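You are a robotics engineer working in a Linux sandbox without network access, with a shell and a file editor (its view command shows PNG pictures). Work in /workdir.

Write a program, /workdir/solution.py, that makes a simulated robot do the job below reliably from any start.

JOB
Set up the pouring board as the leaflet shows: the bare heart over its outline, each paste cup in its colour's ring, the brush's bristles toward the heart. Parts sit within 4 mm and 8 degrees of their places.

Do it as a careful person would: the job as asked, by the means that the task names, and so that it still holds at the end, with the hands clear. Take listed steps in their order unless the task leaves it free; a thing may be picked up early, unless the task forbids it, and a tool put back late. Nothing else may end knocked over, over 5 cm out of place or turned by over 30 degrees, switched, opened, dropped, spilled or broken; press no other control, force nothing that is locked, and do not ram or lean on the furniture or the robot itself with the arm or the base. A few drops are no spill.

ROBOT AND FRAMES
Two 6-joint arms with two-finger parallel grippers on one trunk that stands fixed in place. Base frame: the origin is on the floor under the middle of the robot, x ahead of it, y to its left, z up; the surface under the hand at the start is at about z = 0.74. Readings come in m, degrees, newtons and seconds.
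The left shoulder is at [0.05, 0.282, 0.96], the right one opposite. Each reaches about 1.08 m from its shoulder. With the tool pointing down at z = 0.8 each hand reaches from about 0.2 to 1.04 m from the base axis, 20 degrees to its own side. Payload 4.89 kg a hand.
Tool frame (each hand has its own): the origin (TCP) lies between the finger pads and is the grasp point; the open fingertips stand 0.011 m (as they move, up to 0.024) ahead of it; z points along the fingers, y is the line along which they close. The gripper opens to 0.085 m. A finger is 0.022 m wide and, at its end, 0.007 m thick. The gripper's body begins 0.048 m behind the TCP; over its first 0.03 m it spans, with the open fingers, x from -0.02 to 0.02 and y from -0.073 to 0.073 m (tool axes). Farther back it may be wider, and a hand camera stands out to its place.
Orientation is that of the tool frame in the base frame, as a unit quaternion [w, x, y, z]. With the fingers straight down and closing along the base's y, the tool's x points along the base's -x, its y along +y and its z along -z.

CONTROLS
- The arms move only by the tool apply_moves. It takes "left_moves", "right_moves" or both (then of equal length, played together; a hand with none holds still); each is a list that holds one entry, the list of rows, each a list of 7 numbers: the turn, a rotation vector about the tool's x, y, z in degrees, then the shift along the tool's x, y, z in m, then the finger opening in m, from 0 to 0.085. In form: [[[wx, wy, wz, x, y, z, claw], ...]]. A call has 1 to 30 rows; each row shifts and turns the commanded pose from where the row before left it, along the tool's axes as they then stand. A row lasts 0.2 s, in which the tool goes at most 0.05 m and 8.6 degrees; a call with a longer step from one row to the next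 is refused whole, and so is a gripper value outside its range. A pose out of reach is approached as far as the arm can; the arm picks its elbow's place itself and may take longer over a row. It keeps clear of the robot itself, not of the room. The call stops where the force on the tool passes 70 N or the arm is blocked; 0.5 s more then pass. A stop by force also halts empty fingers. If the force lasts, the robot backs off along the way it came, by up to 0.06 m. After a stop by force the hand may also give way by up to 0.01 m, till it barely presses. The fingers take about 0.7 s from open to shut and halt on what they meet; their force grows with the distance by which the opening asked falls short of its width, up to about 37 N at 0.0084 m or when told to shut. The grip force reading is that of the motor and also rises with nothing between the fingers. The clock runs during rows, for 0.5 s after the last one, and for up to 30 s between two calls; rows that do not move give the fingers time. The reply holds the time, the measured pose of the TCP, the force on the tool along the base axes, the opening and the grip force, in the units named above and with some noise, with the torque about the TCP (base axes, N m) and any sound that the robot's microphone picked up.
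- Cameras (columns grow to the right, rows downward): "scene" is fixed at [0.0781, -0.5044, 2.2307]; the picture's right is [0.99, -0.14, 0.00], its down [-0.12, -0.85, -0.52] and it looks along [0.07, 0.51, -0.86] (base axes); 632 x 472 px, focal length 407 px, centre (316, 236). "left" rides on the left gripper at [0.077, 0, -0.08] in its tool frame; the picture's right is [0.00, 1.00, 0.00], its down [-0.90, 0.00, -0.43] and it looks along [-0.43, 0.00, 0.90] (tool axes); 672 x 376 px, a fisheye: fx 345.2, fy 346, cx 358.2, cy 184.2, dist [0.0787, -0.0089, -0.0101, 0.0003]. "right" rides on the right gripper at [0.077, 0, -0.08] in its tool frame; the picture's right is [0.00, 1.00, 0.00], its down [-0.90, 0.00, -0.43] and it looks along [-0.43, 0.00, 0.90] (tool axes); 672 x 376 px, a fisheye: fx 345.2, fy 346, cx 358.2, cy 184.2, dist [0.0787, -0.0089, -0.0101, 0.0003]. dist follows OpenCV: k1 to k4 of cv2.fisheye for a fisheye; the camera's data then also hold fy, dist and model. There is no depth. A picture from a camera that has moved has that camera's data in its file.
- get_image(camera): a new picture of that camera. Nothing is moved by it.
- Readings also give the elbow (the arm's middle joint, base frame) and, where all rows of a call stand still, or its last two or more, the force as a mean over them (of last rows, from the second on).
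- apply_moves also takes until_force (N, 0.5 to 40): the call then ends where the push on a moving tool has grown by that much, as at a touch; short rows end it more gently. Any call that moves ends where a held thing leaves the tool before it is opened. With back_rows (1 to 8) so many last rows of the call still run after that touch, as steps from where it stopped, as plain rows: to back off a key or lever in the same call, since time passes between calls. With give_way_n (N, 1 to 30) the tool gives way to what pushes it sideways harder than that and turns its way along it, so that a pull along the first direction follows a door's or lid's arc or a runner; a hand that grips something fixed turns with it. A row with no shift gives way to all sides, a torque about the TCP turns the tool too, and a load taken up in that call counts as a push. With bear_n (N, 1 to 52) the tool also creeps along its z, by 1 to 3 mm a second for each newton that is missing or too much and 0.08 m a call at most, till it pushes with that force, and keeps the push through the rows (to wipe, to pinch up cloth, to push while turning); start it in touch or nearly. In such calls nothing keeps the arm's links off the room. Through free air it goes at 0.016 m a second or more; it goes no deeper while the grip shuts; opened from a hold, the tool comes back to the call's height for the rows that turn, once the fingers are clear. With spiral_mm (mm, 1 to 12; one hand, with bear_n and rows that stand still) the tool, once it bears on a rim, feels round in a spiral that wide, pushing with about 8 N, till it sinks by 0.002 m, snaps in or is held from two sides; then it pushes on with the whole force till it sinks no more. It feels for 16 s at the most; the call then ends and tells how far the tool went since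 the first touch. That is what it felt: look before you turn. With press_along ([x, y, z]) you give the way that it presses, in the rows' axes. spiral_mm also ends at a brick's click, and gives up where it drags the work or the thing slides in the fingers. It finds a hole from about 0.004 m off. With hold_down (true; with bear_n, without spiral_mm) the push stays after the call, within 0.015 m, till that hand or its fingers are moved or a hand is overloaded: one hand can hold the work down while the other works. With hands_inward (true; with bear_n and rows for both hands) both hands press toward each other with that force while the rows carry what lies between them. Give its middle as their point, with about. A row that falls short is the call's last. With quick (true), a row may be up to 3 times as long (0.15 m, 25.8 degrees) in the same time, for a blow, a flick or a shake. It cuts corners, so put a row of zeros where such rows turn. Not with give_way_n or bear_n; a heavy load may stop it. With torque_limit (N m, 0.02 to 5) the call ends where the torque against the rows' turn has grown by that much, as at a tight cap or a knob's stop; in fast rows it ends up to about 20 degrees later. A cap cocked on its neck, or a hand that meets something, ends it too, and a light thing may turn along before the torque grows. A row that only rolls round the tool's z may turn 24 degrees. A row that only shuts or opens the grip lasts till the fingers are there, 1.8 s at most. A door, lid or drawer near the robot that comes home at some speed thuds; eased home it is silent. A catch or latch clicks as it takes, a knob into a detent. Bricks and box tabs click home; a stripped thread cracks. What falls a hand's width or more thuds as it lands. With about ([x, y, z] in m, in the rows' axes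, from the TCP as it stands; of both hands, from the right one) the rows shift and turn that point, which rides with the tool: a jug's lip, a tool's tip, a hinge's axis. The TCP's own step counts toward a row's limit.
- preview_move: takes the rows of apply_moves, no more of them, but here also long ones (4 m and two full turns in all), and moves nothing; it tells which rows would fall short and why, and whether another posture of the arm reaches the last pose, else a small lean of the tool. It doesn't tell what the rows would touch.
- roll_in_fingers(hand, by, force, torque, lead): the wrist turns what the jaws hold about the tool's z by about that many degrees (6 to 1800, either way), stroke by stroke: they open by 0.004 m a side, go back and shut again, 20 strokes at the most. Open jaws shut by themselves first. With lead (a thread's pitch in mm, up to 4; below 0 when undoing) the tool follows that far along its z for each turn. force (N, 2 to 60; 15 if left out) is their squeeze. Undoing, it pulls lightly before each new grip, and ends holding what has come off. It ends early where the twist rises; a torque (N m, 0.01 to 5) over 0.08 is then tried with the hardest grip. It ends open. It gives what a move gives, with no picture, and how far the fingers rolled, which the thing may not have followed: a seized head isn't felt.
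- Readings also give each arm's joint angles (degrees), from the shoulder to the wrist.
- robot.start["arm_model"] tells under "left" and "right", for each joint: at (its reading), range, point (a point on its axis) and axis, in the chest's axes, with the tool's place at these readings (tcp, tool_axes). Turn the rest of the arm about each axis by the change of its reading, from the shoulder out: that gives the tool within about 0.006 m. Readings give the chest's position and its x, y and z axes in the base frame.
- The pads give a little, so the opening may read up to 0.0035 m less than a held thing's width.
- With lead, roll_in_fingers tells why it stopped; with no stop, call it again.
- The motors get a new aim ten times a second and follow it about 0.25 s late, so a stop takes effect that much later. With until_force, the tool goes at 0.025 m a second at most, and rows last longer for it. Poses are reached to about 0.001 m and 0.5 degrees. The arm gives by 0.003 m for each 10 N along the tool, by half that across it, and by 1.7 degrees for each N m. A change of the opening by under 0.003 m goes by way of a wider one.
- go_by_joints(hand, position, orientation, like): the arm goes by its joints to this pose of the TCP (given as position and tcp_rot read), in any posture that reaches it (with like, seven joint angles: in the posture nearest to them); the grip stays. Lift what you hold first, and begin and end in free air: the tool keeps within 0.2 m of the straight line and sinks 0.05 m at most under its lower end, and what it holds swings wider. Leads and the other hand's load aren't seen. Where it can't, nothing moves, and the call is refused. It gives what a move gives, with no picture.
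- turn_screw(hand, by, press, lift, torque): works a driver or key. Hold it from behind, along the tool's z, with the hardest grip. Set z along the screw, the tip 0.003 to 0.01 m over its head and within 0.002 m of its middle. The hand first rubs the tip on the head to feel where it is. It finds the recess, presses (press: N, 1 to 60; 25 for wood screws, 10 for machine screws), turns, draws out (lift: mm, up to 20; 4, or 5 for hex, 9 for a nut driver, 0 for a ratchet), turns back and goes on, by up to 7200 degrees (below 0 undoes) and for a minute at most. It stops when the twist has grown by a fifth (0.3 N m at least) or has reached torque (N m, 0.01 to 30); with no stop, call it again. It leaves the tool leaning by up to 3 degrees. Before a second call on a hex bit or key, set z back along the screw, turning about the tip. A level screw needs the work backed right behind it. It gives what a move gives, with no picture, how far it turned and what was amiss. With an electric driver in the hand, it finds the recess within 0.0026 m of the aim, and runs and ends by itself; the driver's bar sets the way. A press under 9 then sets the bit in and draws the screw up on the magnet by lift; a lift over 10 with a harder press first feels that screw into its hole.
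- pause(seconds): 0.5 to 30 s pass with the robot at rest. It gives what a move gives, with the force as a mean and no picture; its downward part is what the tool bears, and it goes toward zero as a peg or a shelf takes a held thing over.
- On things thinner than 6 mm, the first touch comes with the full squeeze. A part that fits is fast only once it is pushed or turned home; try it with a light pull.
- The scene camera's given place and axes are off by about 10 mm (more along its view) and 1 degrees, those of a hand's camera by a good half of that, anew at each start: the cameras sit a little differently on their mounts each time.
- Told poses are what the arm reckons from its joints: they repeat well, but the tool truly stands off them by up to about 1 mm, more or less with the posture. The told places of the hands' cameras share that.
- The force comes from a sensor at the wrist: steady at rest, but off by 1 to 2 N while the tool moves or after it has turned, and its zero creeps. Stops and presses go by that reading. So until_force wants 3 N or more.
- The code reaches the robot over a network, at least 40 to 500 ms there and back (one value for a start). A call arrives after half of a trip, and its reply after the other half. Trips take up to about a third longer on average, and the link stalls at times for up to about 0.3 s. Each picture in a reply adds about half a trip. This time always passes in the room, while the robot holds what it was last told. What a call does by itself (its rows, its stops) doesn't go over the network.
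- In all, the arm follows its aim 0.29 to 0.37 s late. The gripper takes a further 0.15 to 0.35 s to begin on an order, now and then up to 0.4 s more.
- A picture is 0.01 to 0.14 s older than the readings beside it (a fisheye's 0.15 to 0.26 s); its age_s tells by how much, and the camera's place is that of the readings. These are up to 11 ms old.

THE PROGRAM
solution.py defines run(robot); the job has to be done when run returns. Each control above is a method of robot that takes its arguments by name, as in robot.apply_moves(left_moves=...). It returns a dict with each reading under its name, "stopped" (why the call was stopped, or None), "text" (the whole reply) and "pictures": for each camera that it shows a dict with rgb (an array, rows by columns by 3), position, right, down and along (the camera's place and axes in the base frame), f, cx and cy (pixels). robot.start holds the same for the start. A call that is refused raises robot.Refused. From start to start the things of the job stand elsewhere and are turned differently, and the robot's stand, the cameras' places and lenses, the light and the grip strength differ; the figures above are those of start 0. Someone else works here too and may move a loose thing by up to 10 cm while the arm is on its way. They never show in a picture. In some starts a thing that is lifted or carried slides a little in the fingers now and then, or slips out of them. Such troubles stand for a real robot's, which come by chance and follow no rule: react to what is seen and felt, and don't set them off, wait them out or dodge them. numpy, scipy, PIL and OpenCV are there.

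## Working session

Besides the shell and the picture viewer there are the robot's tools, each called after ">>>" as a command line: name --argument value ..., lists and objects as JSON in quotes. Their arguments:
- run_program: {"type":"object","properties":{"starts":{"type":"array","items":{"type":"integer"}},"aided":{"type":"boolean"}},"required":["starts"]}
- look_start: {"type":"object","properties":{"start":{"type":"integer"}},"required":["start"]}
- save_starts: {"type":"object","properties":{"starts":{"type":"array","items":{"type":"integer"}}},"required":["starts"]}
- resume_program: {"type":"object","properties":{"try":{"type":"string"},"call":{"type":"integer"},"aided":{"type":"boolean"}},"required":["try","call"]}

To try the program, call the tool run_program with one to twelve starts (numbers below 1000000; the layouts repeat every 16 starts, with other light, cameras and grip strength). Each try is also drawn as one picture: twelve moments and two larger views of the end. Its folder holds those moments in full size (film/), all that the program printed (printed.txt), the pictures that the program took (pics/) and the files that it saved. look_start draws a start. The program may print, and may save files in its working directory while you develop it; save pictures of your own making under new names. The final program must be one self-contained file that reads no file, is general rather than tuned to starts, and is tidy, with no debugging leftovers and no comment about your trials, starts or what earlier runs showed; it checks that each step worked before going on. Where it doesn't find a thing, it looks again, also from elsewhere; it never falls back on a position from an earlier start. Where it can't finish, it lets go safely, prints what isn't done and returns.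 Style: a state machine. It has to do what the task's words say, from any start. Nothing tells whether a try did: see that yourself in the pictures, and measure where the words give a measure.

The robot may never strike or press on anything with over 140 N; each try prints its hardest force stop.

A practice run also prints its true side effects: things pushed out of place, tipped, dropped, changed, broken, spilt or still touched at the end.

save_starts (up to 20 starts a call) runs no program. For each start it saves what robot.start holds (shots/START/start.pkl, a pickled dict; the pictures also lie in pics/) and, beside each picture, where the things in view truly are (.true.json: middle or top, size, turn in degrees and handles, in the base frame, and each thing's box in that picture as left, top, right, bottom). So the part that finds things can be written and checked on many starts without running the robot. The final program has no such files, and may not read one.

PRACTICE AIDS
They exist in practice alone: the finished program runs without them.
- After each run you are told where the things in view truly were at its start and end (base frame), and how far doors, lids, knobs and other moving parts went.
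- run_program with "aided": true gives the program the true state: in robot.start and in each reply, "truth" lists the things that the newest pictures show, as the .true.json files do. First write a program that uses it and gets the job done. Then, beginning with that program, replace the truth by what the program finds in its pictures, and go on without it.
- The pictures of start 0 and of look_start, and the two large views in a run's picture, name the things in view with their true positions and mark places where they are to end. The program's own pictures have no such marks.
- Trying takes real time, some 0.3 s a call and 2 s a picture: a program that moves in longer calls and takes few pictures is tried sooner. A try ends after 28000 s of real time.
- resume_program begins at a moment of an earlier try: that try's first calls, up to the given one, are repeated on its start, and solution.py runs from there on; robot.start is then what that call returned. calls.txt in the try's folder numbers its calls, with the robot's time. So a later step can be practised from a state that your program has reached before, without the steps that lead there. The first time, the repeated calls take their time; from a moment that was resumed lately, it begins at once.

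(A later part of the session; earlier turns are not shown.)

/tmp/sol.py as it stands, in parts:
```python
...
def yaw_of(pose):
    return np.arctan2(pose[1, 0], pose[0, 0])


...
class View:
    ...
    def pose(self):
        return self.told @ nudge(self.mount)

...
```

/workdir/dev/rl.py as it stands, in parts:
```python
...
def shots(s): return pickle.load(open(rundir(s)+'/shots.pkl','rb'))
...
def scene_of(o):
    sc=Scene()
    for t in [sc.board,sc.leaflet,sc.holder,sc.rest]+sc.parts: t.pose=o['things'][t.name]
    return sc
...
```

```bash
cd /workdir; cat src/45_scene.py src/55_hand.py
```

```text
# ---------------------------------------------------------------------------------------------
# What is known of the table
# ---------------------------------------------------------------------------------------------

class Clutter:
    """Whatever else lies about: cells that every view shows coloured or dark, taken as low posts."""
    CORNER, CELL, SHAPE, TOP = np.array([0.1, -0.8]), 0.008, (150, 220), TABLE_Z + 0.026
    centre, extent = np.zeros(3), np.inf

    def __init__(self, views, solids):
        cells = np.moveaxis(np.indices(self.SHAPE), 0, -1) * self.CELL + self.CORNER
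        places = np.dstack([cells, np.full(self.SHAPE, TABLE_Z + 0.008)])
        seen, plain = np.zeros((2, *self.SHAPE), bool)
        for view in views:
            pixels = view.project(places)
            light, *tints = np.moveaxis(view.sample(view.channels, pixels), -1, 0)
            seen |= view.shows(pixels)
            plain |= view.shows(pixels) & (np.hypot(*tints) < 0.15) & (light > 0.35)
        known = clearance(point_balls(places.reshape(-1, 3)), solids) < 0.03
        taken = (seen & ~plain & ~known.reshape(self.SHAPE)).astype(np.uint8)
        taken = cv2.morphologyEx(taken, cv2.MORPH_OPEN, np.ones((2, 2), np.uint8))
        self.room = (cv2.distanceTransform(1 - taken, cv2.DIST_L2, 5) - 1.5) * self.CELL
        self.bare = cells[plain & (self.room > 0.05)]

    def distance(self, points):
        cells = np.clip((points[:, :2] - self.CORNER) / self.CELL + 0.5, 0, np.array(self.SHAPE) - 1)
        return np.hypot(np.maximum(self.room[tuple(cells.astype(int).T)], 0),
                        np.maximum(points[:, 2] - self.TOP, 0))


class Scene:
    """The things of the job; parts are listed in the leaflet's order."""

    def __init__(self):
        self.board, self.leaflet = Board("board"), Leaflet("leaflet")
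        self.holder, self.rest = Holder("brush holder"), Rest("heart's rest")
        self.risers = [Riser(f"riser cup {number}") for number in (1, 2, 3, 4)]
        self.heart = Heart("heart", [self.rest, *self.risers])
        self.cups = [PasteCup(colour) for colour in ("silver", "gold", "red")]
        self.dropper, self.tools = Dropper("dropper"), [Brush("brush"), Stick("stir stick")]
        self.parts = [*self.risers, self.heart, *self.cups, self.dropper, *self.tools]
        self.clutter = None

    @property
    def mapped(self):
        return self.clutter is not None

    def solids(self, *but):
        """The solids of the things whose places are known, but for those named."""
        things = [self.board, self.leaflet, self.holder, self.rest, *self.parts]
        return [solid for thing in things if thing.pose is not None and thing not in but
                for solid in thing.solids()]

    def obstacles(self, *but):
        return [slab(TABLE_Z), *filter(None, [self.clutter]), *self.solids(*but)]

    def missing(self):
        """The things to look for, the plainest to see first."""
        things = [self.heart, self.holder, *self.cups[::-1], self.dropper, *self.risers, *self.tools]
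        return [thing for thing in things if thing.pose is None]

    def forget(self, part):
        """Take a part as lost; if it was in the holder, that may have been moved with all on it."""
        on_holder = [tool for tool in self.tools if tool.pose is not None and self.holder.pose is not None
                     and apart(tool.pose, self.holder.pose @ tool.IN_HOLDER) < 0.005]
        for thing in [self.holder, *on_holder] if part in on_holder else [part]:
            thing.pose = None
        part.seat = None

    def berths(self, thing):
        """The places made for a part, where it is looked for first."""
        berths = [self.board.pose @ seat for seat in thing.seats] if thing in self.parts and self.mapped else []
        if thing in self.tools and self.holder.pose is not None:
            berths.append(self.holder.pose @ thing.IN_HOLDER)
        return berths

    def locate(self, thing, views, least_seen=0.3):
        """Give the thing the pose that the views agree on best; of several views, two must see it."""
        solids, best = self.solids(thing), 0.1
        sights = [track([view], thing, berth, solids=solids) for berth, view in product(self.berths(thing), views)]
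        for on_board in (False, True) if self.mapped else () if thing in self.tools else (False,):
            for resting in thing.restings(on_board):
                sights += [sight for sight in discover(views, thing, resting, solids)
                           if self.board.carries(sight.pose) == on_board and thing.has_room(sight.pose, solids)]
        for guess in [sight.pose for sight in sights if sight.sure]:
            agreed = [view for view in views if view.sees(transform(guess, thing.mark[0]))
                      and track([view], thing, guess, 0.006, 2 * DEG, solids).sure]
            if len(agreed) >= min(2, len(views)):
                joint = fit(agreed, thing, guess, shift(*guess[:3, 3]), thing.slack(guess)[1], solids)
                score = (joint.support - 0.45) * len(agreed)
                if joint.seen > least_seen and score > best:
                    best, thing.pose = score, joint.pose

    def complete(self, views):
        """Look for the missing things in the views; return whether all are known now."""
        missing = self.missing()
        for thing in missing if len(views) > 1 else []:
            self.locate(thing, views)
            if thing is self.heart and thing.pose is not None and abs(thing.pose - thing.resting)[2, 3] < 0.002:
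                if self.rest.pose is None or apart(self.rest.pose, thing.pose) > 0.03:
                    self.rest.pose = thing.pose @ Rest.UNDER_HEART
        if self.holder in missing and all(tool.pose is None for tool in self.tools if tool in missing):
            self.holder.pose = None
        if not self.mapped and not self.missing():
            self.clutter = Clutter(views, self.solids())
        return not self.missing()

    def board_in(self, views):
        """The board's pose as the first view has it, so that the arm's and the camera's errors drop out.

        The other views are shifted so as to agree with it.
        """
        board, solids = self.board, self.solids(self.board)
        sights = [fit([view], board, board.pose, board.pose, (0.002, 0.002, 0, 0, 0, 0.003), solids) for view in views]
        poses = [sight.pose if sight.support > 0.55 and sight.seen > 0.08 else board.pose for sight in sights]
        for view, pose in zip(views, poses):
            view.told = poses[0] @ inverse(pose) @ view.told
        return poses[0]

    def judge(self, part, views, seat):
        """Look for a part where it was left, and note whether it sits in that seat; return whether it was seen."""
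        board = self.board_in(views)
        sight = track(views, part, part.pose, 0.008, 4 * DEG, self.solids(part))
        if not sight.unanimous and not part.stays(sight, part.pose):
            return False
        part.pose = sight.pose
        part.seat = seat if seat is not None and part.sits(part.pose, board @ seat) else None
        return True

    def next_choices(self):
        """The (part, seat) pairs open in the first step of the leaflet that is not done, nearest first."""
        waiting = [part for part in self.parts if part.seat is None]
        parts = [part for part in waiting if part.seats is waiting[0].seats]
        pairs = [(part, seat) for part in parts for seat in part.seats
                 if not any(seat is other.seat for other in self.parts)]
        return sorted(pairs, key=lambda pair: apart(pair[0].pose, self.board.pose @ pair[1]))

    def stops(self, part):
        """Poses at which the part can be put down on its way."""
        if part is self.heart:
            poses = [self.rest.pose @ inverse(Rest.UNDER_HEART) @ turn(z=yaw * DEG) for yaw in (0, 25, -25, 50, -50)]
            return [pose for pose in poses if part.has_room(pose, self.solids(part))]
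        if part in self.tools:
            return [self.holder.pose @ part.IN_HOLDER]
        places = np.pad(self.clutter.bare, ((0, 0), (0, 1))) + TABLE_Z * UP
        places = places[clearance(point_balls(places), self.solids(part), 0.1) > 0.08]
        poses = []
        while len(places) and len(poses) < 8:
            poses.append(shift(*places[np.linalg.norm(places[:, :2] - (0.6, -0.05), axis=1).argmin()]))
            places = places[np.linalg.norm(places - poses[-1][:3, 3], axis=1) > 0.07]
        return poses


# ---------------------------------------------------------------------------------------------
# A hand
# ---------------------------------------------------------------------------------------------

CAMERA, CAMERA_TILT = np.array([0.077, 0, -0.08]), 25.5 * DEG


class Hand:
    """An arm with its gripper and camera.  mount is how the camera sits off its told place."""

    def __init__(self, robot, side):
        self.robot, self.side = robot, side
        sign = 1 if side == "left" else -1
        self.shoulder = SHOULDER * [1, sign, 1]
        self.home = pointing((0.42, 0.52 * sign, 1.08))
        self.mount, self.opening = np.zeros(6), OPEN
        self.read(robot.start)

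    def read(self, reply):
        scalar, *vector = reply[f"{self.side}_tcp_rot"]
        self.pose = shift(*reply[f"{self.side}_position"])
        self.pose[:3, :3] = Rotation.from_quat([*vector, scalar]).as_matrix()
        self.joints = np.delete(reply[f"{self.side}_joint angles"], 2) * DEG
        self.gap = reply[f"{self.side}_finger_gap"]

    def look(self, *screens):
        return View(self.robot.get_image(camera=self.side)["pictures"][self.side], self, screens)

    def body(self):
        return Balls(bulk(self, self.pose[None], gripper_balls(self.gap))[2][0])

    def holds(self, width):
        """Whether the shut fingers have halted on something of about that width."""
        return max(self.opening + 0.001, width - 0.006) < self.gap < width + 0.005

    def play(self, poses, **options):
        """Go through the poses, row by row; return why the call stopped early, or None."""
        for first in range(0, len(poses), 30):
            chunk, rows = poses[first:first + 30], []
            for start, end in zip([self.pose, *chunk], chunk):
                change = inverse(start) @ end
                rows.append([float(value) for value in (*rotvec(change) / DEG, *change[:3, 3], self.opening)])
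            reply = self.robot.apply_moves(**{f"{self.side}_moves": [rows]}, **options)
            self.read(reply)
            if reply["stopped"]:
                return reply["stopped"]
        return None

    def follow(self, poses):
        """Go through the poses and make sure of having arrived."""
        stopped = self.play([*poses, poses[-1]])
        if stopped:
            raise Trouble(f"the {self.side} arm {stopped}")
        if not close(self.pose, poses[-1], 0.006, 3 * DEG):
            raise OutOfReach(f"the {self.side} arm fell short")

    def go(self, end, pace=1.0, long_way=False):
        """Move along a straight line, starting and ending softly."""
        for stop in between(self.pose, end, 0.8 * pace, 140 * DEG * pace, long_way):
            self.follow(between(self.pose, stop, 0.03 * pace, 5.3 * DEG * pace, eased=True))

    def feel(self, end, step=0.004):
        """Move slowly along a straight line till the tool meets something; return whether it did."""
        return bool(self.play(between(self.pose, end, step), until_force=3))

    def seek_hole(self, width):
        """Feel round for the hole under what the hand holds, and push it in."""
        self.play([self.pose] * 2, bear_n=6, spiral_mm=1000 * width, press_along=(-UP @ self.pose[:3, :3]).tolist())

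    def grip(self, opening):
        if abs(opening - self.opening) > 0.002:
            self.opening = float(np.clip(opening, 0, OPEN))
            self.play([self.pose] * 2)
```

```bash
cd /workdir; cat src/60_plan.py
```

```text
# ---------------------------------------------------------------------------------------------
# Planning
# ---------------------------------------------------------------------------------------------

NEAR_GAP, TRAVEL_GAP = 0.002, 0.02


def bulk(hand, poses, tool_balls):
    """Joint angles, reach and the balls of arm, gripper and load at each pose."""
    joints, reached, arm = solve_arm(hand.side, poses)
    return joints, reached, np.concatenate([arm, placed_balls(poses, tool_balls)], 1)


def laden_balls(part, grip):
    """The balls of the gripper and of the part in it, in the tool frame."""
    return np.vstack([gripper_balls(grip.width), placed_balls(inverse(grip.pose)[None], part.balls())[0]])


def strain(joints):
    """How awkward joint angles are: near a limit, stretched out or near the wrist's lock."""
    room = np.minimum(joints - JOINT_RANGE[:, 0], JOINT_RANGE[:, 1] - joints).min(-1)
    return np.maximum(0, 1 - room / (20 * DEG)) ** 2


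def spread(steps, step=0.02):
    """The (pose, opening) steps with more of them in between."""
    dense = [steps[0]]
    for (start, was), (end, gap) in zip(steps, steps[1:]):
        poses = between(start, end, step)
        dense += zip(poses, np.linspace(was, gap, len(poses) + 1)[1:])
    return dense


def rate_stances(hand, part, pose, grip, taking, solids):
    """The stances at which this hand can take or leave the part, cheapest first."""
    stances, rated = part.stances(pose, grip, taking), []
    if not stances:
        return []
    lifted = np.array([raised(stance.grasp, part.lift) for stance in stances])
    for stance, angles, ok, laden in zip(stances, *bulk(hand, lifted, laden_balls(part, grip))):
        if not ok:
            continue
        poses, gaps = zip(*spread(stance.approach), *stance.tilting)
        path, reached, arm = solve_arm(hand.side, np.array(poses))
        if not reached.all():
            continue
        tool = np.array([placed_balls(pose[None], gripper_balls(gap))[0] for pose, gap in zip(poses, gaps)])
        gap = min(clearance(np.concatenate([arm, tool], 1), solids).min(), clearance(laden[None], solids)[0])
        if gap > NEAR_GAP:
            stance.cost += strain(path).max() + 3 * max(0, 1 - gap / 0.014) ** 2
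            stance.joints = angles
            rated.append(stance)
    return sorted(rated, key=lambda stance: stance.cost)


def route(hand, start, end, tool_balls, solids, floor=TABLE_Z):
    """Legs (pose, long way round) from start to end, as low as the solids and the floor allow; or None."""
    def gap_along(poses, more=()):
        joints, reached, balls = bulk(hand, poses, tool_balls)
        smooth = reached.all() and abs(np.diff(joints, axis=0)).max(initial=0) < 20 * DEG
        return clearance(balls, [*solids, *more]).min() if smooth else -np.inf

    def room_at(*poses):
        return min(clearance(bulk(hand, np.array(poses), tool_balls)[2], solids).min(), TRAVEL_GAP)

    def climbs(pose, height):
        """Poses at that height that can be reached from pose, straight up or drawn in."""
        inward = np.append(unit(hand.shoulder[:2] - pose[:2, 3]), 0)
        tops = [shift(*(pull * inward + (height - pose[2, 3]) * UP)) @ pose for pull in (0, 0.06, 0.15)]
        return [top for top in tops if gap_along(between(pose, top, 0.015)) > room_at(pose) - 0.004]

    if apart(start, end) < 0.03:
        if gap_along(np.r_[[start], between(start, end, 0.01, 3 * DEG)]) > room_at(start, end) - 0.002:
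            return [(end, False)]
    for rise in (0, 0.015, 0.03, 0.05, 0.08, 0.12, 0.17, 0.24):
        height = max(start[2, 3], end[2, 3]) + rise
        for first, last, long_way in product(climbs(start, height), climbs(end, height), (False, True)):
            if gap_along(np.r_[[first], between(first, last, 0.02, 4 * DEG, long_way)], [slab(floor)]) > TRAVEL_GAP:
                return [(first, False), (last, long_way), (end, False)]
    return None


@dataclass
class Move:
    """How a hand brings a part to a target; seat is None where that is only a stop on the way."""
    hand: Hand
    part: Part
    grip: Grip
    take: Stance
    leave: Stance
    target: np.ndarray
    seat: np.ndarray = None

    def cost(self):
        return (self.grip.cost + self.take.cost + self.leave.cost
                + 0.08 * abs(self.take.joints - self.leave.joints).sum()
                + 0.03 * abs(self.take.joints - self.hand.joints).sum())


def best_move(hands, part, source, target, solids):
    """The easiest move of a part from source to target, or None."""
    moves = []
    for hand, grip in product(hands, part.grips()):
        takes = rate_stances(hand, part, source, grip, True, solids)
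        leaves = rate_stances(hand, part, target, grip, False, solids) if takes else []
        moves += [Move(hand, part, grip, take, leave, target) for take, leave in product(takes[:12], leaves[:12])]
    for move in sorted(moves, key=Move.cost)[:25]:
        ends = (raised(stance.grasp, part.lift) for stance in (move.take, move.leave))
        if route(move.hand, *ends, laden_balls(part, move.grip), solids):
            return move
    return None


def vantages(hand, points, distance, swing, face, solids, unknown):
    """Tool poses from which the camera sees most of the points, about swing off the arm's own bearing.

    Where a face is given, they look along that direction or against it as nearly as they can.
    """
    target = points.mean(0)
    bearing = np.arctan2(*(target - hand.shoulder)[1::-1]) + swing
    asides = np.arange(-50, 51, 25) if face is None else np.arange(-120, 121, 20)
    poses, costs = [], []
    for aside, pitch, back in product(asides * DEG, np.array([15, 30, 45, 55]) * DEG, (0, 0.06, 0.12)):
        pose = pointing(target, bearing + aside, pitch - CAMERA_TILT)
        gaze = pose[:3, :3] @ (-np.sin(CAMERA_TILT), 0, np.cos(CAMERA_TILT))
        eye = target - distance * gaze - back * np.append(unit((target - hand.shoulder)[:2]), 0)
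        pose[:3, 3] = eye - pose[:3, :3] @ CAMERA
        poses.append(pose)
        askew = abs(aside) + pitch if face is None else 0.3 * abs(aside) + 9 * max(0, 0.75 - abs(unit(eye - target) @ face))
        costs.append(askew + 6 * back + 4 * (1 - in_sight(eye, points, solids).mean()))
    joints, reached, balls = bulk(hand, np.array(poses), gripper_balls(OPEN))
    usable = reached & (clearance(balls, [*solids, *unknown]) > TRAVEL_GAP)
    return [poses[k] for k in np.argsort(costs + strain(joints)) if usable[k]]
```

```bash
cd /workdir; cat src/70_job.py
```

```text
# ---------------------------------------------------------------------------------------------
# The job
# ---------------------------------------------------------------------------------------------

SURVEY_SPOTS = {"right": [(0.42, -0.22), (0.78, -0.22)],
                "left": [(0.42, 0.15), (0.76, 0.15), (0.76, 0.48), (0.42, 0.48)]}
SEARCH_SPOTS = list(product((0.7, 0.48, 0.92), (-0.15, 0.15, 0.42)))
TALLEST = TABLE_Z + 0.115
SQUEEZE = 0.009
MOST_TRIES, MOST_AIMS, MOST_TROUBLES = 7, 6, 25


class State(Enum):
    SURVEY = auto()
    CALIBRATE = auto()
    SEARCH = auto()
    PLAN = auto()
    APPROACH = auto()
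    GRASP = auto()
    CARRY = auto()
    AIM = auto()
    SET_DOWN = auto()
    CHECK = auto()
    INSPECT = auto()
    RECOVER = auto()
    FINISH = auto()
    END = auto()


class Job:
    """The state machine.  Each state is the method of its name, which returns the next state."""

    def __init__(self, robot):
        self.robot = robot
        self.hands = [Hand(robot, "right"), Hand(robot, "left")]
        self.scene = Scene()
        self.views = []
        self.move, self.holding, self.last_seen = None, False, None
        self.tries, self.aims, self.troubles = Counter(), 0, 0

    def run(self):
        state = State.SURVEY
        while state is not State.END:
            try:
                state = getattr(self, state.name.lower())()
            except (Trouble, self.robot.Refused) as trouble:
                print(f"{state.name}: {trouble}")
                self.troubles += 1
                if state is State.FINISH:
                    state = State.END
                else:
                    hopeless = self.troubles > MOST_TROUBLES or not self.scene.mapped
                    state = State.FINISH if hopeless else State.RECOVER
        undone = [part.name for part in self.scene.parts if part.seat is None]
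        print("Not done: " + ", ".join(undone) if undone else "The pouring board is set up.")

    # States ----------------------------------------------------------------------------------

    def survey(self):
        """Look over the table from above and find the board and the leaflet."""
        scene = self.scene
        for lean in (-8 * DEG, 10 * DEG):
            for hand in self.hands:
                for x, y in SURVEY_SPOTS[hand.side]:
                    hand.go(pointing((x, y, 1.08), 0, lean))
                    self.views.append(hand.look())
                hand.go(hand.home)
            for thing, view in product((scene.board, scene.leaflet), self.views[::-1]):
                if thing.pose is None:
                    scene.locate(thing, [view], 0.5)
            if scene.board.pose is not None and scene.leaflet.pose is not None:
                return State.CALIBRATE
        raise Trouble("the board and the leaflet are not both to be seen")

    def calibrate(self):
        """Learn how each camera sits from views all round the board."""
        scene = self.scene
        for distance in (0.29, 0.25, 0.33):
            views = [self.look_at(hand, scene.board.outline(), distance, swing * DEG)
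                     for hand in self.hands for swing in (-100, -50, 0, 50, 100)]
            self.views += filter(None, views)
            if calibrate(self.views, scene.board, [hand.mount for hand in self.hands]) > 0.7:
                scene.locate(scene.leaflet, self.views)
                return State.SEARCH
        raise Trouble("the views of the board do not agree")

    def search(self):
        """Find what is missing, from ever more places; the likeliest place comes first."""
        scene = self.scene
        if scene.complete(self.views):
            return State.PLAN
        likely = self.last_seen if scene.mapped else scene.holder.pose if scene.missing()[0] in scene.tools else None
        places = [] if likely is None else [(*likely[:2, 3], swing) for swing in (0, 60, -60)]
        for x, y, swing in places + [(x, y, swing) for swing in (0, 70) for x, y in SEARCH_SPOTS]:
            around = circle(x, y, 0.08, 8)[0] + (TABLE_Z + 0.05) * UP
            hands = sorted(self.hands, key=lambda hand: abs(hand.shoulder[1] - y))
            view = self.look_at(hands[0], around, 0.28, swing * DEG) or self.look_at(hands[1], around, 0.28)
            self.views += [view] if view else []
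            if view and scene.complete(self.views):
                return State.PLAN
        print("Not found: " + ", ".join(thing.name for thing in scene.missing()))
        return State.FINISH

    def plan(self):
        """Choose the next move in the leaflet's order, by way of a stop where there is no direct one."""
        scene = self.scene
        choices = scene.next_choices()
        if not choices:
            return State.INSPECT
        for (part, seat), direct in [(choice, direct) for direct in (True, False) for choice in choices]:
            goal, solids = scene.board.pose @ seat, scene.obstacles(part)
            for target in [goal] if direct else scene.stops(part):
                move = self.tries[part] < MOST_TRIES and best_move(self.hands, part, part.pose, target, solids)
                if move and (direct or best_move(self.hands, part, target, goal, solids)):
                    move.seat = seat if direct else None
                    self.move = move
                    self.tries[part] += 1
                    return State.APPROACH
        print(f"No way is left to move the {choices[0][0].name}.")
        return State.FINISH

    def approach(self):
        """Come to the part in stages, looking at each whether it is still where it was."""
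        hand, part, take = self.move.hand, self.move.part, self.move.take
        self.park(self.other(hand))
        hand.grip(take.approach[0][1])
        self.travel(hand, take.hover)
        solids, change = self.scene.solids(part), np.eye(4)
        for stage, (pose, _) in enumerate(take.approach):
            if stage and hand.feel(change @ pose):
                raise Trouble(f"the fingers met something on the way to the {part.name}")
            sight = track([hand.look()], part, part.pose, solids=solids)
            if stage == 0 and sight.sure:
                change, part.pose = part.gripped(sight.pose) @ inverse(part.gripped(part.pose)), sight.pose
                hand.go(change @ pose, 0.4)
            elif not part.stays(sight, part.pose) and (stage == 0 or sight.seen > 0.3):
                raise Trouble(f"the {part.name} is not where it was")
        take.tilting = [(change @ pose, gap) for pose, gap in take.tilting]
        return State.GRASP

    def grasp(self):
        hand, part, grip, take = self.move.hand, self.move.part, self.move.grip, self.move.take
        hand.grip(max(grip.width - SQUEEZE, 0))
        if not hand.holds(take.tilting[0][1] if take.tilting else grip.width):
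            raise Trouble(f"the fingers did not shut on the {part.name}")
        self.holding, self.aims, part.seat = True, 0, None
        if take.tilting:
            hand.follow([pose for pose, _ in spread(take.tilting, 0.006)[1:]])
        hand.go(raised(hand.pose, part.lift), 0.4)
        return State.CARRY

    def carry(self):
        hand, part = self.move.hand, self.move.part
        self.check_hold()
        self.travel(hand, raised(self.move.leave.grasp, part.lift), 0.8)
        self.check_hold()
        part.pose = hand.pose @ inverse(self.move.grip.pose)
        return State.AIM

    def aim(self):
        """See how the part lies in the fingers and where its seat is, and aim anew from that."""
        move, scene = self.move, self.scene
        hand, part, other = move.hand, move.part, self.other(move.hand)
        self.aims += 1
        views = [] if part is scene.heart else [hand.look()]
        if part.flat:
            views += filter(None, [self.look_at(other, part.outline(), 0.28, face=part.face(), alone=False)])
            self.park(other)
        if views:
            board = scene.board_in(views)
            sight = track_held(views, part, part.pose, hand.pose)
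            if sight.unanimous:
                part.pose = sight.pose
                move.grip.pose = inverse(part.pose) @ hand.pose
            if move.seat is not None:
                move.target = board @ move.seat
        if self.aims > MOST_AIMS or not self.choose_leave(move.target):
            raise Trouble(f"the {part.name} cannot be set down as it is held")
        settled = close(hand.pose, raised(move.leave.grasp, part.lift), 0.012, 5 * DEG)
        return State.SET_DOWN if settled else State.CARRY

    def set_down(self):
        """Lower the part till it is felt to sit, and only then let go."""
        hand, part, leave = self.move.hand, self.move.part, self.move.leave
        over, under = raised(leave.grasp, part.lift), raised(leave.grasp, 0 if leave.tilting else -0.004)

        def perched():
            return hand.pose[2, 3] - leave.grasp[2, 3] > max(0.005, 0.45 * part.socket)

        hand.go(over, 0.4)
        hand.go(raised(leave.grasp, part.socket + 0.008), 0.3)
        hand.feel(under, 0.002)
        self.check_hold()
        if perched() and part.socket > 0.005:
            hand.seek_hole(part.spiral)
            hand.feel(raised(hand.pose, under[2, 3] - hand.pose[2, 3]), 0.002)
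            self.check_hold()
        if perched():
            hand.go(raised(hand.pose, over[2, 3] - hand.pose[2, 3]), 0.3)
            return State.CARRY
        if leave.tilting:
            hand.follow([pose for pose, _ in spread(leave.tilting[::-1], 0.004)[1:]])
        if part.nestle is not None:
            hand.go(self.move.target @ part.nestle @ inverse(self.move.target) @ hand.pose, 0.04)
        hand.grip(leave.approach[-1][1])
        self.holding, part.pose = False, self.move.target
        for pose, _ in leave.approach[-2::-1]:
            hand.go(pose, 0.4)
        return State.CHECK

    def check(self):
        """See where the part has come to rest, with a second look where the first leaves doubt."""
        move, scene = self.move, self.scene
        hand, part, found = move.hand, move.part, False
        first = [] if part is scene.heart else [hand.look()]
        for swing in (0, 1) if part.flat else (None, 0, 1):
            view = first[0] if swing is None else self.look_at(hand, part.outline(), 0.24, swing, part.face())
            found |= view is not None and scene.judge(part, [*first, view] if part.flat else [view], move.seat)
            if found and (move.seat is None or part.seat is not None):
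                break
        if not found:
            raise Trouble(f"the {part.name} is not where it was left")
        self.move = None
        return State.PLAN

    def inspect(self):
        """Look over the finished board once more; what has left its place is moved again."""
        scene = self.scene
        views = [self.look_at(hand, scene.board.outline(), 0.32) for hand in self.hands]
        for part in scene.parts[len(scene.risers):]:
            seat, found = part.seat, False
            for view in sorted(filter(None, views), key=lambda view: view.slant(part.pose[:3, 3])):
                if not found or part.seat is None:
                    found |= scene.judge(part, [view], seat)
            if not found:
                print(f"INSPECT: the {part.name} is not to be seen in its place")
                self.tries[part] += 1
                self.lose(part)
                return State.SEARCH if self.tries[part] <= MOST_TRIES else State.FINISH
        return State.PLAN if scene.next_choices() else State.FINISH

    def recover(self):
        """After trouble, put a part that is still held down elsewhere, or else back off and look for it."""
        move = self.move
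        if move is None:
            return State.SEARCH
        if self.holding and move.hand.holds(move.grip.width):
            move.seat, self.aims = None, 0
            return State.CARRY if any(map(self.choose_leave, self.scene.stops(move.part))) else State.FINISH
        if self.holding:
            move.part.pose = move.hand.pose @ inverse(move.grip.pose)
        self.move = None
        self.lose(move.part)
        self.let_go(move)
        return State.SEARCH

    def finish(self):
        """Put down whatever is still held and bring both hands clear."""
        if self.holding:
            self.move.hand.feel(raised(self.move.hand.pose, -0.25), 0.01)
            self.let_go(self.move)
        for hand in self.hands:
            self.park(hand)
        return State.END

    # Steps that the states share --------------------------------------------------------------

    def other(self, hand):
        return self.hands[hand is self.hands[0]]

    def obstacles(self, hand):
        load = [self.move.part] if self.holding and hand is self.move.hand else []
        return [*self.scene.obstacles(*load), self.other(hand).body()]

    def way_to(self, hand, end):
        laden = self.holding and hand is self.move.hand
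        balls = laden_balls(self.move.part, self.move.grip) if laden else gripper_balls(hand.opening)
        return route(hand, hand.pose, end, balls, self.obstacles(hand), TALLEST if self.scene.missing() else TABLE_Z)

    def travel(self, hand, end, pace=1.0):
        legs = self.way_to(hand, end)
        if legs is None:
            raise Trouble(f"the {hand.side} arm has no clear way")
        for pose, long_way in legs:
            if long_way or not close(hand.pose, pose, 0.002, DEG):
                hand.go(pose, pace, long_way)

    def park(self, hand):
        if not close(hand.pose, hand.home, 0.02, 5 * DEG):
            self.travel(hand, hand.home)

    def look_at(self, hand, points, distance, swing=0.0, face=None, alone=True):
        """A view of the points from that hand, or None where it can get to no good place for it."""
        if alone:
            self.park(self.other(hand))
        unknown = [slab(TALLEST)] if self.scene.missing() else []
        for pose in vantages(hand, points, distance, swing, face, self.obstacles(hand), unknown)[:8]:
            if self.way_to(hand, pose):
                with suppress(OutOfReach):
                    self.travel(hand, pose)
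                    hand.grip(OPEN)
                    return hand.look(self.other(hand).body())
        return None

    def check_hold(self):
        if not self.move.hand.holds(self.move.grip.width):
            raise Trouble(f"the {self.move.part.name} has slipped out of the fingers")

    def choose_leave(self, target):
        """Choose how to leave the held part at the target; return whether there is a way."""
        move, hand = self.move, self.move.hand
        leaves = rate_stances(hand, move.part, target, move.grip, False, self.obstacles(hand))
        for leave in sorted(leaves, key=lambda leave: leave.cost + 8 * abs(leave.joints - hand.joints).sum())[:4]:
            if self.way_to(hand, raised(leave.grasp, move.part.lift)):
                move.leave, move.target = leave, target
                return True
        return False

    def let_go(self, move):
        """Open the fingers and draw them back along their own axis, as far as the arm can."""
        hand = move.hand
        hand.grip(max(hand.opening, move.leave.approach[-1][1]))
        self.holding = False
        back = between(hand.pose, hand.pose @ shift(z=-0.05), 0.008)
        hand.play(back[np.cumprod(solve_arm(hand.side, back)[1]) > 0])

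    def lose(self, part):
        self.last_seen, self.views = part.pose, []
        self.scene.forget(part)


def run(robot):
    Job(robot).run()
```

```bash
cd /workdir; cat dev/spy.py dev/rl.py dev/score.py; ls runs/017_start83; cat runs/017_start83/printed.txt; cat runs/017_start83/log.txt | tail -60
```

```text
import pickle as _pk,time as _t,traceback as _tb
np.set_printoptions(precision=3,suppress=True,linewidth=200)
class _Spy:
    def __init__(s,r): s.r=r;s.Refused=r.Refused;s.start=r.start;s.calls=0;s.t=0;s.truth=None
    def apply_moves(s,**k):
        x=s.r.apply_moves(**k);s.calls+=1;s.t=x['time_s'];s.last=x
        if x['stopped'] and 'until_force' not in k or 'spiral_mm' in k: _log('   STOP',x['stopped'],x['text'][-250:].replace('\n',' | ') if 'spiral_mm' in k else '')
        if 'sound' in x['text'].lower() or 'thud' in x['text']: _log('   SOUND',[l for l in x['text'].split('\n') if 'sound' in l.lower() or 'thud' in l])
        return x
    def get_image(s,**k):
        x=s.r.get_image(**k);s.calls+=1;s.truth=x.get('truth');s.pic=x['pictures'][k['camera']];return x
_L=None
def _log(*a): print(*a,file=_L,flush=True)
def _mid(p):
    z={Riser:0.02,PasteCup:0.0285,Dropper:0.049,Stick:0.057}.get(type(p),0);return transform(p.pose,(0,0,z))
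def _err(p,truth):
    key={'riser':'riser','heart':'plywood','brush':'dabbing','stir':'stir','dropper':'dropper'}.get(p.name.split()[0],p.name)
    c=[t for t in truth or [] if key in t['name'] and 'size' in t]
    if not c or p.pose is None: return ''
    t=min(c,key=lambda t:np.linalg.norm(t['centre']-_mid(p)))
    return f"err {((_mid(p)-t['centre'])*1000).round(1)} tilt {np.degrees(np.arccos(min(1,p.pose[2,2]))):.1f}/{t['tilt']}"+(f" yaw {wrap(yaw_of(p.pose)-t['yaw']*DEG)/DEG:.1f}" if not isinstance(p,Round) else '')
def run(robot):
    global _L,track,track_held
    _L=open('log.txt','w');spy=_Spy(robot);job=Job(spy);shots=[];state=['']
    look=Hand.look
    def spylook(h,*scr):
        v=look(h,*scr);p=dict(spy.pic);p['rgb']=cv2.imencode('.png',p['rgb'])[1];m=job.move
        shots.append(dict(screens=[s.balls for s in scr],tag=state[0]+' '+(m.part.name if m else ''),side=h.side,pose=h.pose,gap=h.gap,pic=p,truth=spy.truth,call=spy.calls,mount=h.mount.copy(),tool=m and m.hand.pose,things={t.name:t.pose for t in [job.scene.board,job.scene.leaflet,job.scene.holder,job.scene.rest]+job.scene.parts}));return v
    Hand.look=spylook
    seen=[]
    def wrapt(f):
        def g(v,th,guess,*a,**k):
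            x=f(v,th,guess,*a,**k)
            if state[0] in('approach','aim','check','inspect'):
                d=inverse(guess)@x.pose;seen.append(f"{x.support:.2f}{f'({x.least:.2f})' if len(v)>1 else ''}/{x.seen:.2f}/{np.linalg.norm(d[:3,3])*1000:.1f}mm/{np.linalg.norm(rotvec(d))/DEG:.1f}")
            return x
        return g
    track=wrapt(track);track_held=wrapt(track_held)
    bi=job.scene.board_in
    def board_in(*a):
        P=bi(*a);seen.append('B'+str(((P-job.scene.board.pose)[:2,3]*1000).round(1)));return P
    job.scene.board_in=board_in
    def wraps(n):
        f=getattr(job,n)
        def g():
            state[0]=n;m=job.move;seen.clear();t0=_t.process_time()
            try: r=f()
            except Exception as e: _log(f'!! {n} c{spy.calls} v{len(shots)}',repr(e),*seen,_err(m.part,spy.truth) if m else '');raise
            m=job.move or m;x=''
            if n=='plan' and job.move: x=f"{m.part.name} {m.hand.side} lean {np.degrees(np.arccos(min(1,-m.take.hover[2,2]))):.0f},{np.degrees(np.arccos(min(1,-m.leave.hover[2,2]))):.0f} cost {m.cost():.1f} {'STOP' if m.seat is None else ''} from {m.part.pose[:3,3]}"
            if n in('approach','aim','check'): x=_err(m.part,spy.truth)
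            if n=='check': x+=f" seat {m.part.seat is not None} off {apart(shift(*_mid(m.part)),m.target)*1000:.1f}"
            if n=='grasp': x=f'gap {m.hand.gap}'
            if n=='calibrate': x=f"{len(job.views)} views {[h.mount*1000 for h in job.hands]}"
            if n=='search': x=f"{len(job.views)} views"
            if n!='carry': _log(f"{'' if n in('plan','search','inspect','recover') else '  '}{n} c{spy.calls} v{len(shots)} t{spy.t:.0f} cpu{_t.process_time()-t0:.0f}",x,*seen)
            return r
        setattr(job,n,g)
    for s in State:
        if s is not State.END: wraps(s.name.lower())
    feel=Hand.feel
    def spyfeel(h,end,*a):
        r=feel(h,end,*a)
        if state[0]=='set_down': seen.append(f"feel {r} {((h.pose-job.move.leave.grasp)[:3,3]*1000).round(1)}")
        return r
    Hand.feel=spyfeel
    try: job.run()
    except Exception: _log(_tb.format_exc());raise
    finally: _pk.dump(shots,open('shots.pkl','wb'))
from pv import *
import glob
def rundir(s): return sorted(glob.glob(f'/workdir/runs/*_start{s}'))[-1] if isinstance(s,int) else '/workdir/runs/'+s
def shots(s): return pickle.load(open(rundir(s)+'/shots.pkl','rb'))
def mk(o,mount=None):
    h=FH(o['side']);h.mount[:]=o['mount'] if mount is None else mount;h.pose,h.gap=o['pose'],o['gap']
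    p=dict(o['pic']);p['rgb']=cv2.imdecode(p['rgb'],1);v=View(p,h,[Balls(b) for b in o.get('screens',[])]);v.rgb=p['rgb'];v.tag=o['tag'];v.side=h.side;v.truth=o['truth'];v.o=o;v.things=[]
    for t in v.truth or []:
        if 'size' not in t: continue
        th,P=truepose(t)
        if th: th.pose=P;th.t=t;v.things.append(th)
    return v
def views(s,idx=None):
    O=shots(s);M={o['side']:o['mount'] for o in O}
    return [mk(O[i],M[O[i]['side']]) for i in (range(len(O)) if idx is None else idx)]
def scene_of(o):
    sc=Scene()
    for t in [sc.board,sc.leaflet,sc.holder,sc.rest]+sc.parts: t.pose=o['things'][t.name]
    return sc
def plain(v): return v.rgb[::-1,::-1,::-1]
if __name__=='__main__':
    s=sys.argv[1];s=int(s) if s.isdigit() else s;idx=list(eval(sys.argv[2]));V=views(s,idx)
    sheet([plain(v) for v in V],int(sys.argv[3]),float(sys.argv[4]),labels=[f'{i} {v.tag} {v.side[0]}' for i,v in zip(idx,V)])
# true end state of logged (aided) runs
from rl import *
import os
def score(d):
    O=shots(d);last={};ris=[]
    for o in O:
        for t in o['truth'] or []:
            if 'size' not in t: continue
            if 'riser' in t['name']: ris=[r for r in ris if np.linalg.norm(np.subtract(r['centre'],t['centre']))>0.02]+[t]
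            else: last[t['name']]=t
    b=last['pouring board'];B=inverse(truepose(b)[1]);out=[]
    def off(t,g): return np.linalg.norm(transform(B,t['centre'])[:2]-g)*1000
    out.append('ris '+' '.join(f"{min(off(r,g) for r in ris):.1f}" for g in DISCS));bad=max(min(off(r,g) for r in ris) for g in DISCS)>4
    for k,g in (('plywood',HEART_PLACE),('silver paste',RINGS['silver']),('gold paste',RINGS['gold']),('red paste',RINGS['red']),('dropper',RINGS['blue']),('dabbing',BRUSH_PLACE),('stir',STICK_PLACE)):
        t=[t for n,t in last.items() if k in n][0];e=off(t,g);y=wrap((t['yaw']-b['yaw'])*DEG)/DEG;bad|=e>4
        out.append(f"{k[:4]} {e:.1f}"+(f"/{y:.0f}°" if k in('plywood','dabbing') else '')+(f"/t{t['tilt']}" if t['tilt']>0 and k!='dabbing' else ''))
    print(d,'BAD' if bad else 'ok ',' | '.join(out))
for d in sorted(glob.glob('/workdir/runs/'+sys.argv[1])): score(os.path.basename(d))
calls.txt
film
film.png
log.txt
pics
printed.txt
shots.pkl
solution.py
APPROACH: the riser cup 1 is not where it was
CARRY: the right arm stopped in row 14 (right hand): the held thing left the tool; the commanded pose is now the measured one
No way is left to move the riser cup 2.
Not done: riser cup 2, heart, silver paste cup, gold paste cup, red paste cup, dropper, brush, stir stick
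  survey c14 v6 t27 cpu8 
  calibrate c44 v16 t98 cpu11 16 views [array([  2.802,  -0.184,   9.765, -10.136,  -1.917,   1.582]), array([  4.4  ,   2.749,   7.826,   2.863,  -1.506, -14.308])]
search c44 v16 t98 cpu21 16 views
plan c44 v16 t98 cpu3 riser cup 1 left lean 0,0 cost 0.1  from [ 0.501 -0.017  0.74 ]
!! approach c51 v18 Trouble('the riser cup 1 is not where it was') 0.82/1.00/0.4mm/0.0 0.02/1.00/4.0mm/0.0 err [72.3 51.7  0. ] tilt 0.0/0
recover c52 v18 t144 cpu0 
search c59 v20 t161 cpu1 2 views
plan c59 v20 t161 cpu3 riser cup 1 right lean 0,0 cost 0.2  from [ 0.428 -0.068  0.74 ]
  approach c68 v23 t180 cpu0 err [ 0.4 -0.5  0. ] tilt 0.0/0 0.85/1.00/0.4mm/0.0 0.89/1.00/0.3mm/0.0 0.93/1.00/0.4mm/0.0
  grasp c70 v23 t184 cpu0 gap 0.0451
  aim c73 v24 t188 cpu0 err [ 0.5 -0.8 -0.5] tilt 0.5/2 B[ 0.1 -1. ] 0.85/0.57/1.5mm/0.0
  set_down c79 v24 t199 cpu0  feel True [0.7 0.2 0.5]
  check c80 v25 t199 cpu0 err [ 1.2 -0.4  0. ] tilt 0.0/0 seat True off 1.3 B[ 0.1 -0.8] 0.87/1.00/1.3mm/0.0
plan c80 v25 t199 cpu2 riser cup 2 right lean 0,0 cost 0.1  from [ 0.791 -0.059  0.74 ]
  approach c89 v28 t216 cpu0 err [ 0.1 -1.1  0. ] tilt 0.0/0 0.91/1.00/1.1mm/0.0 0.94/1.00/0.5mm/0.0 0.97/1.00/0.7mm/0.0
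  grasp c91 v28 t220 cpu0 gap 0.0451
   STOP stopped in row 14 (right hand): the held thing left the tool; the commanded pose is now the measured one 
!! carry c93 v28 Trouble('the right arm stopped in row 14 (right hand): the held thing left the tool; the commanded pose is now the measured one') err [ 0.1 -1.1  0. ] tilt 0.0/0
recover c95 v28 t230 cpu0 
search c105 v30 t253 cpu1 2 views
plan c105 v30 t253 cpu5 riser cup 3 left lean 0,0 cost 0.2  from [ 0.512 -0.171  0.74 ]
  approach c114 v33 t273 cpu0 err [-0.5  1.2  0. ] tilt 0.0/0 0.84/1.00/0.7mm/0.0 0.86/1.00/0.2mm/0.0 0.90/1.00/0.3mm/0.0
  grasp c116 v33 t277 cpu0 gap 0.0448
  aim c119 v34 t282 cpu0 err [-0.2  1.3 -0.6] tilt 0.5/1 B[-0.8  0.3] 0.92/0.57/1.0mm/0.0
  set_down c125 v34 t293 cpu0  feel True [ 0.4 -0.2  0.1]
  check c126 v35 t293 cpu0 err [-1.   0.8 -0. ] tilt 0.0/0 seat True off 0.5 B[-0.7  0.2] 0.85/1.00/0.5mm/0.0
plan c126 v35 t293 cpu3 riser cup 4 right lean 15,15 cost 0.5  from [ 0.904 -0.066  0.74 ]
  approach c138 v38 t321 cpu0 err [ 0.3 -0.2  0. ] tilt 0.0/0 0.88/1.00/0.4mm/0.0 0.93/1.00/0.2mm/0.0 0.94/1.00/0.5mm/0.0
  grasp c140 v38 t326 cpu0 gap 0.0456
  aim c144 v39 t334 cpu0 err [ 0.6 -0.5  0.3] tilt 0.1/1 B[-0.1 -0.8] 0.96/0.60/0.3mm/0.0
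  set_down c150 v39 t345 cpu0  feel True [-0.2 -0.3  0.5]
  check c151 v40 t345 cpu0 err [ 0.4 -0.8 -0. ] tilt 0.0/0 seat True off 0.8 B[-0.  -0.7] 0.90/1.00/0.8mm/0.0
plan c151 v40 t345 cpu9 
  finish c154 v40 t365 cpu0 
```

```bash
cd /workdir/dev; python rl.py 83 "[28,29,38,39]" 2 1.0; python - <<'E'
from rl import *
O=shots(83)
sc=scene_of(O[-1])
for t in [sc.board,sc.leaflet,sc.holder,sc.rest]+sc.parts: print(t.name,t.pose[:3,3],np.degrees(yaw_of(t.pose)))
for t in O[29]['truth']: print(t)
E
```

```text
board [0.46  0.215 0.754] 164.17705357129498
leaflet [0.782 0.222 0.74 ] -92.31883206465481
brush holder [0.517 0.489 0.74 ] -98.32080025526733
heart's rest [0.669 0.536 0.74 ] -94.98812964386708
riser cup 1 [0.481 0.171 0.754] 164.18276932733042
riser cup 2 [0.48  0.172 0.754] 164.17705357129498
riser cup 3 [0.564 0.147 0.754] 164.18345725255367
riser cup 4 [0.57  0.214 0.754] 164.10438189000294
heart [0.664 0.536 0.775] -86.9881296438671
silver paste cup [ 0.759 -0.148  0.74 ] 0.0
gold paste cup [ 0.599 -0.118  0.74 ] 0.0
red paste cup [ 0.652 -0.015  0.74 ] 0.0
dropper [ 0.684 -0.178  0.74 ] 0.0
brush [0.506 0.508 0.768] -98.52820089639911
stir stick [0.525 0.424 0.752] -98.39242761897329
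{'name': 'pouring board', 'centre': [0.46, 0.214, 0.761], 'size': [0.34, 0.23, 0.042], 'yaw': 164.0, 'tilt': 0, 'foot_top_z': [0.74, 0.782]}
{'name': 'small riser cup', 'centre': [0.512, -0.172, 0.76], 'size': [0.052, 0.052, 0.04], 'yaw': 77.0, 'tilt': 0, 'foot_top_z': [0.74, 0.78]}
{'name': 'small riser cup', 'centre': [0.48, 0.171, 0.774], 'size': [0.052, 0.052, 0.04], 'yaw': -66.0, 'tilt': 0, 'foot_top_z': [0.754, 0.794]}
{'name': 'small riser cup', 'centre': [0.903, -0.066, 0.76], 'size': [0.052, 0.052, 0.04], 'yaw': 113.0, 'tilt': 0, 'foot_top_z': [0.74, 0.78]}
{'name': 'small riser cup', 'centre': [0.707, 0.106, 0.76], 'size': [0.052, 0.052, 0.04], 'yaw': -63.0, 'tilt': 180, 'foot_top_z': [0.74, 0.78]}
{'name': 'bare plywood heart', 'centre': [0.664, 0.535, 0.775], 'size': [0.179, 0.164, 0.007], 'yaw': -87.0, 'tilt': 0, 'foot_top_z': [0.772, 0.779]}
{'name': 'red paste cup', 'centre': [0.652, -0.016, 0.768], 'size': [0.055, 0.055, 0.057], 'yaw': -108.0, 'tilt': 0, 'foot_top_z': [0.74, 0.797]}
{'name': 'gold paste cup', 'centre': [0.599, -0.119, 0.768], 'size': [0.055, 0.055, 0.057], 'yaw': -167.0, 'tilt': 0, 'foot_top_z': [0.74, 0.797]}
{'name': 'silver paste cup', 'centre': [0.759, -0.148, 0.768], 'size': [0.055, 0.055, 0.057], 'yaw': -69.0, 'tilt': 0, 'foot_top_z': [0.74, 0.797]}
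{'name': 'alcohol dropper', 'centre': [0.683, -0.178, 0.789], 'size': [0.033, 0.033, 0.098], 'yaw': -167.0, 'tilt': 0, 'foot_top_z': [0.74, 0.838]}
{'name': 'dabbing brush', 'centre': [0.506, 0.509, 0.768], 'size': [0.16, 0.007, 0.008], 'yaw': -98.0, 'tilt': 18, 'foot_top_z': [0.763, 0.772]}
{'name': 'upright stir stick', 'centre': [0.525, 0.421, 0.809], 'size': [0.01, 0.002, 0.114], 'yaw': -98.0, 'tilt': 2, 'foot_top_z': [0.752, 0.866]}
{'name': 'pink mailer left front ear', 'centre': [0.466, -0.523, 0.741], 'handles': [[0.47, -0.506, 0.741]], 'moves': 'turns', 'axis': [1.0, 0.0, 0.0], 'pivot': [0.464, -0.545, 0.741], 'now': -0.0, 'shut_open': [90.0, 0.0]}
{'name': 'pouring leaflet', 'centre': [0.882, 0.217, 0.873], 'size': [0.42, 0.193, 0.265], 'yaw': -93.0, 'tilt': 0, 'foot_top_z': [0.74, 1.005]}
{'name': 'pink mailer front wall', 'centre': [0.465, -0.63, 0.741], 'moves': 'turns', 'axis': [0.0, 1.0, 0.0], 'pivot': [0.493, -0.63, 0.741], 'now': 0.0, 'shut_open': [90.0, 0.0]}
{'name': 'pink mailer left outer wall', 'centre': [0.545, -0.513, 0.741], 'moves': 'turns', 'axis': [1.0, 0.0, 0.0], 'pivot': [0.545, -0.542, 0.741], 'now': -0.0, 'shut_open': [90.0, 0.0]}
```

View /workdir/dev/v/a.png

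```text
The path /workdir/dev/v/a.png does not exist. Please provide a valid path.
```

```bash
cd /workdir; ls dev dev/v runs | head -200; grep -l "left the tool\|slipped" runs/*/printed.txt; grep -h "left the tool\|slipped" runs/*/printed.txt
```

```text
dev:
aided1.py
b1.py
build.py
c1.py
cal.pkl
cal2.pkl
collect.py
d1.py
d2.py
d3.py
d4.py
data.py
ed.py
explore_base.py
g1.py
g2.py
geo0.py
h1.py
h2.py
hx.py
ih.py
ih2.py
k1.py
m1.py
m2.py
m3.py
m4.py
m5.py
mont.py
mosaic.py
ov.py
plan0.py
probe.py
pv.py
r1.py
r2.py
r3.py
recal.py
rl.py
s1.py
s2.py
s3.py
score.py
sets.py
show.py
spy.py
st.py
st1.py
sv.py
t1.py
t2.py
t3.py
t4.py
t5.py
t6.py
t7.py
t8.py
v1.py

runs:
002_start7
003_start3
004_start2
005_start2
006_start12
006_start15
007_start0
007_start1
007_start10
007_start11
007_start14
007_start3
007_start4
007_start5
007_start6
007_start7
007_start8
007_start9
008_start0
008_start1
009_start17
009_start19
009_start22
009_start25
009_start26
010_start22
011_start22
012_start32
012_start33
012_start34
012_start35
012_start36
012_start37
013_start39
013_start40
013_start41
013_start42
013_start43
013_start44
013_start45
013_start46
013_start47
014_start53
014_start58
014_start59
014_start61
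014_start62
014_start63
015_start64
015_start65
015_start66
015_start67
015_start68
015_start70
015_start71
015_start72
016_start67
017_start100
017_start101
017_start73
017_start76
017_start77
017_start83
017_start88
017_start90
017_start91
017_start92
017_start94
017_start95
runs/009_start25/printed.txt
runs/012_start33/printed.txt
runs/013_start40/printed.txt
runs/013_start42/printed.txt
runs/014_start58/printed.txt
runs/015_start72/printed.txt
runs/017_start83/printed.txt
STOP stopped in row 10 (left hand): the held thing left the tool; the commanded pose is now the measured one [0.8444 0.078  0.8867] 0.046 0002, 0.96]
stopped in row 10 (left hand): the held thing left the tool; the commanded pose is now the measured one
CARRY: the left arm fell short (stopped in row 14 (left hand): the held thing left the tool; the commanded pose is now the measured one)
CARRY: the stir stick has slipped out of the fingers
CARRY: the left arm fell short (stopped in row 1 (left hand): the held thing left the tool; the commanded pose is now the measured one)
CARRY: the right arm fell short (stopped in row 11 (right hand): the held thing left the tool; the commanded pose is now the measured one)
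CARRY: the left arm fell short (stopped in row 8 (left hand): the held thing left the tool; the commanded pose is now the measured one)
CARRY: the gold paste cup has slipped out of the fingers
CARRY: the right arm stopped in row 14 (right hand): the held thing left the tool; the commanded pose is now the measured onels: cannot access 'dev/v': No such file or directory
```

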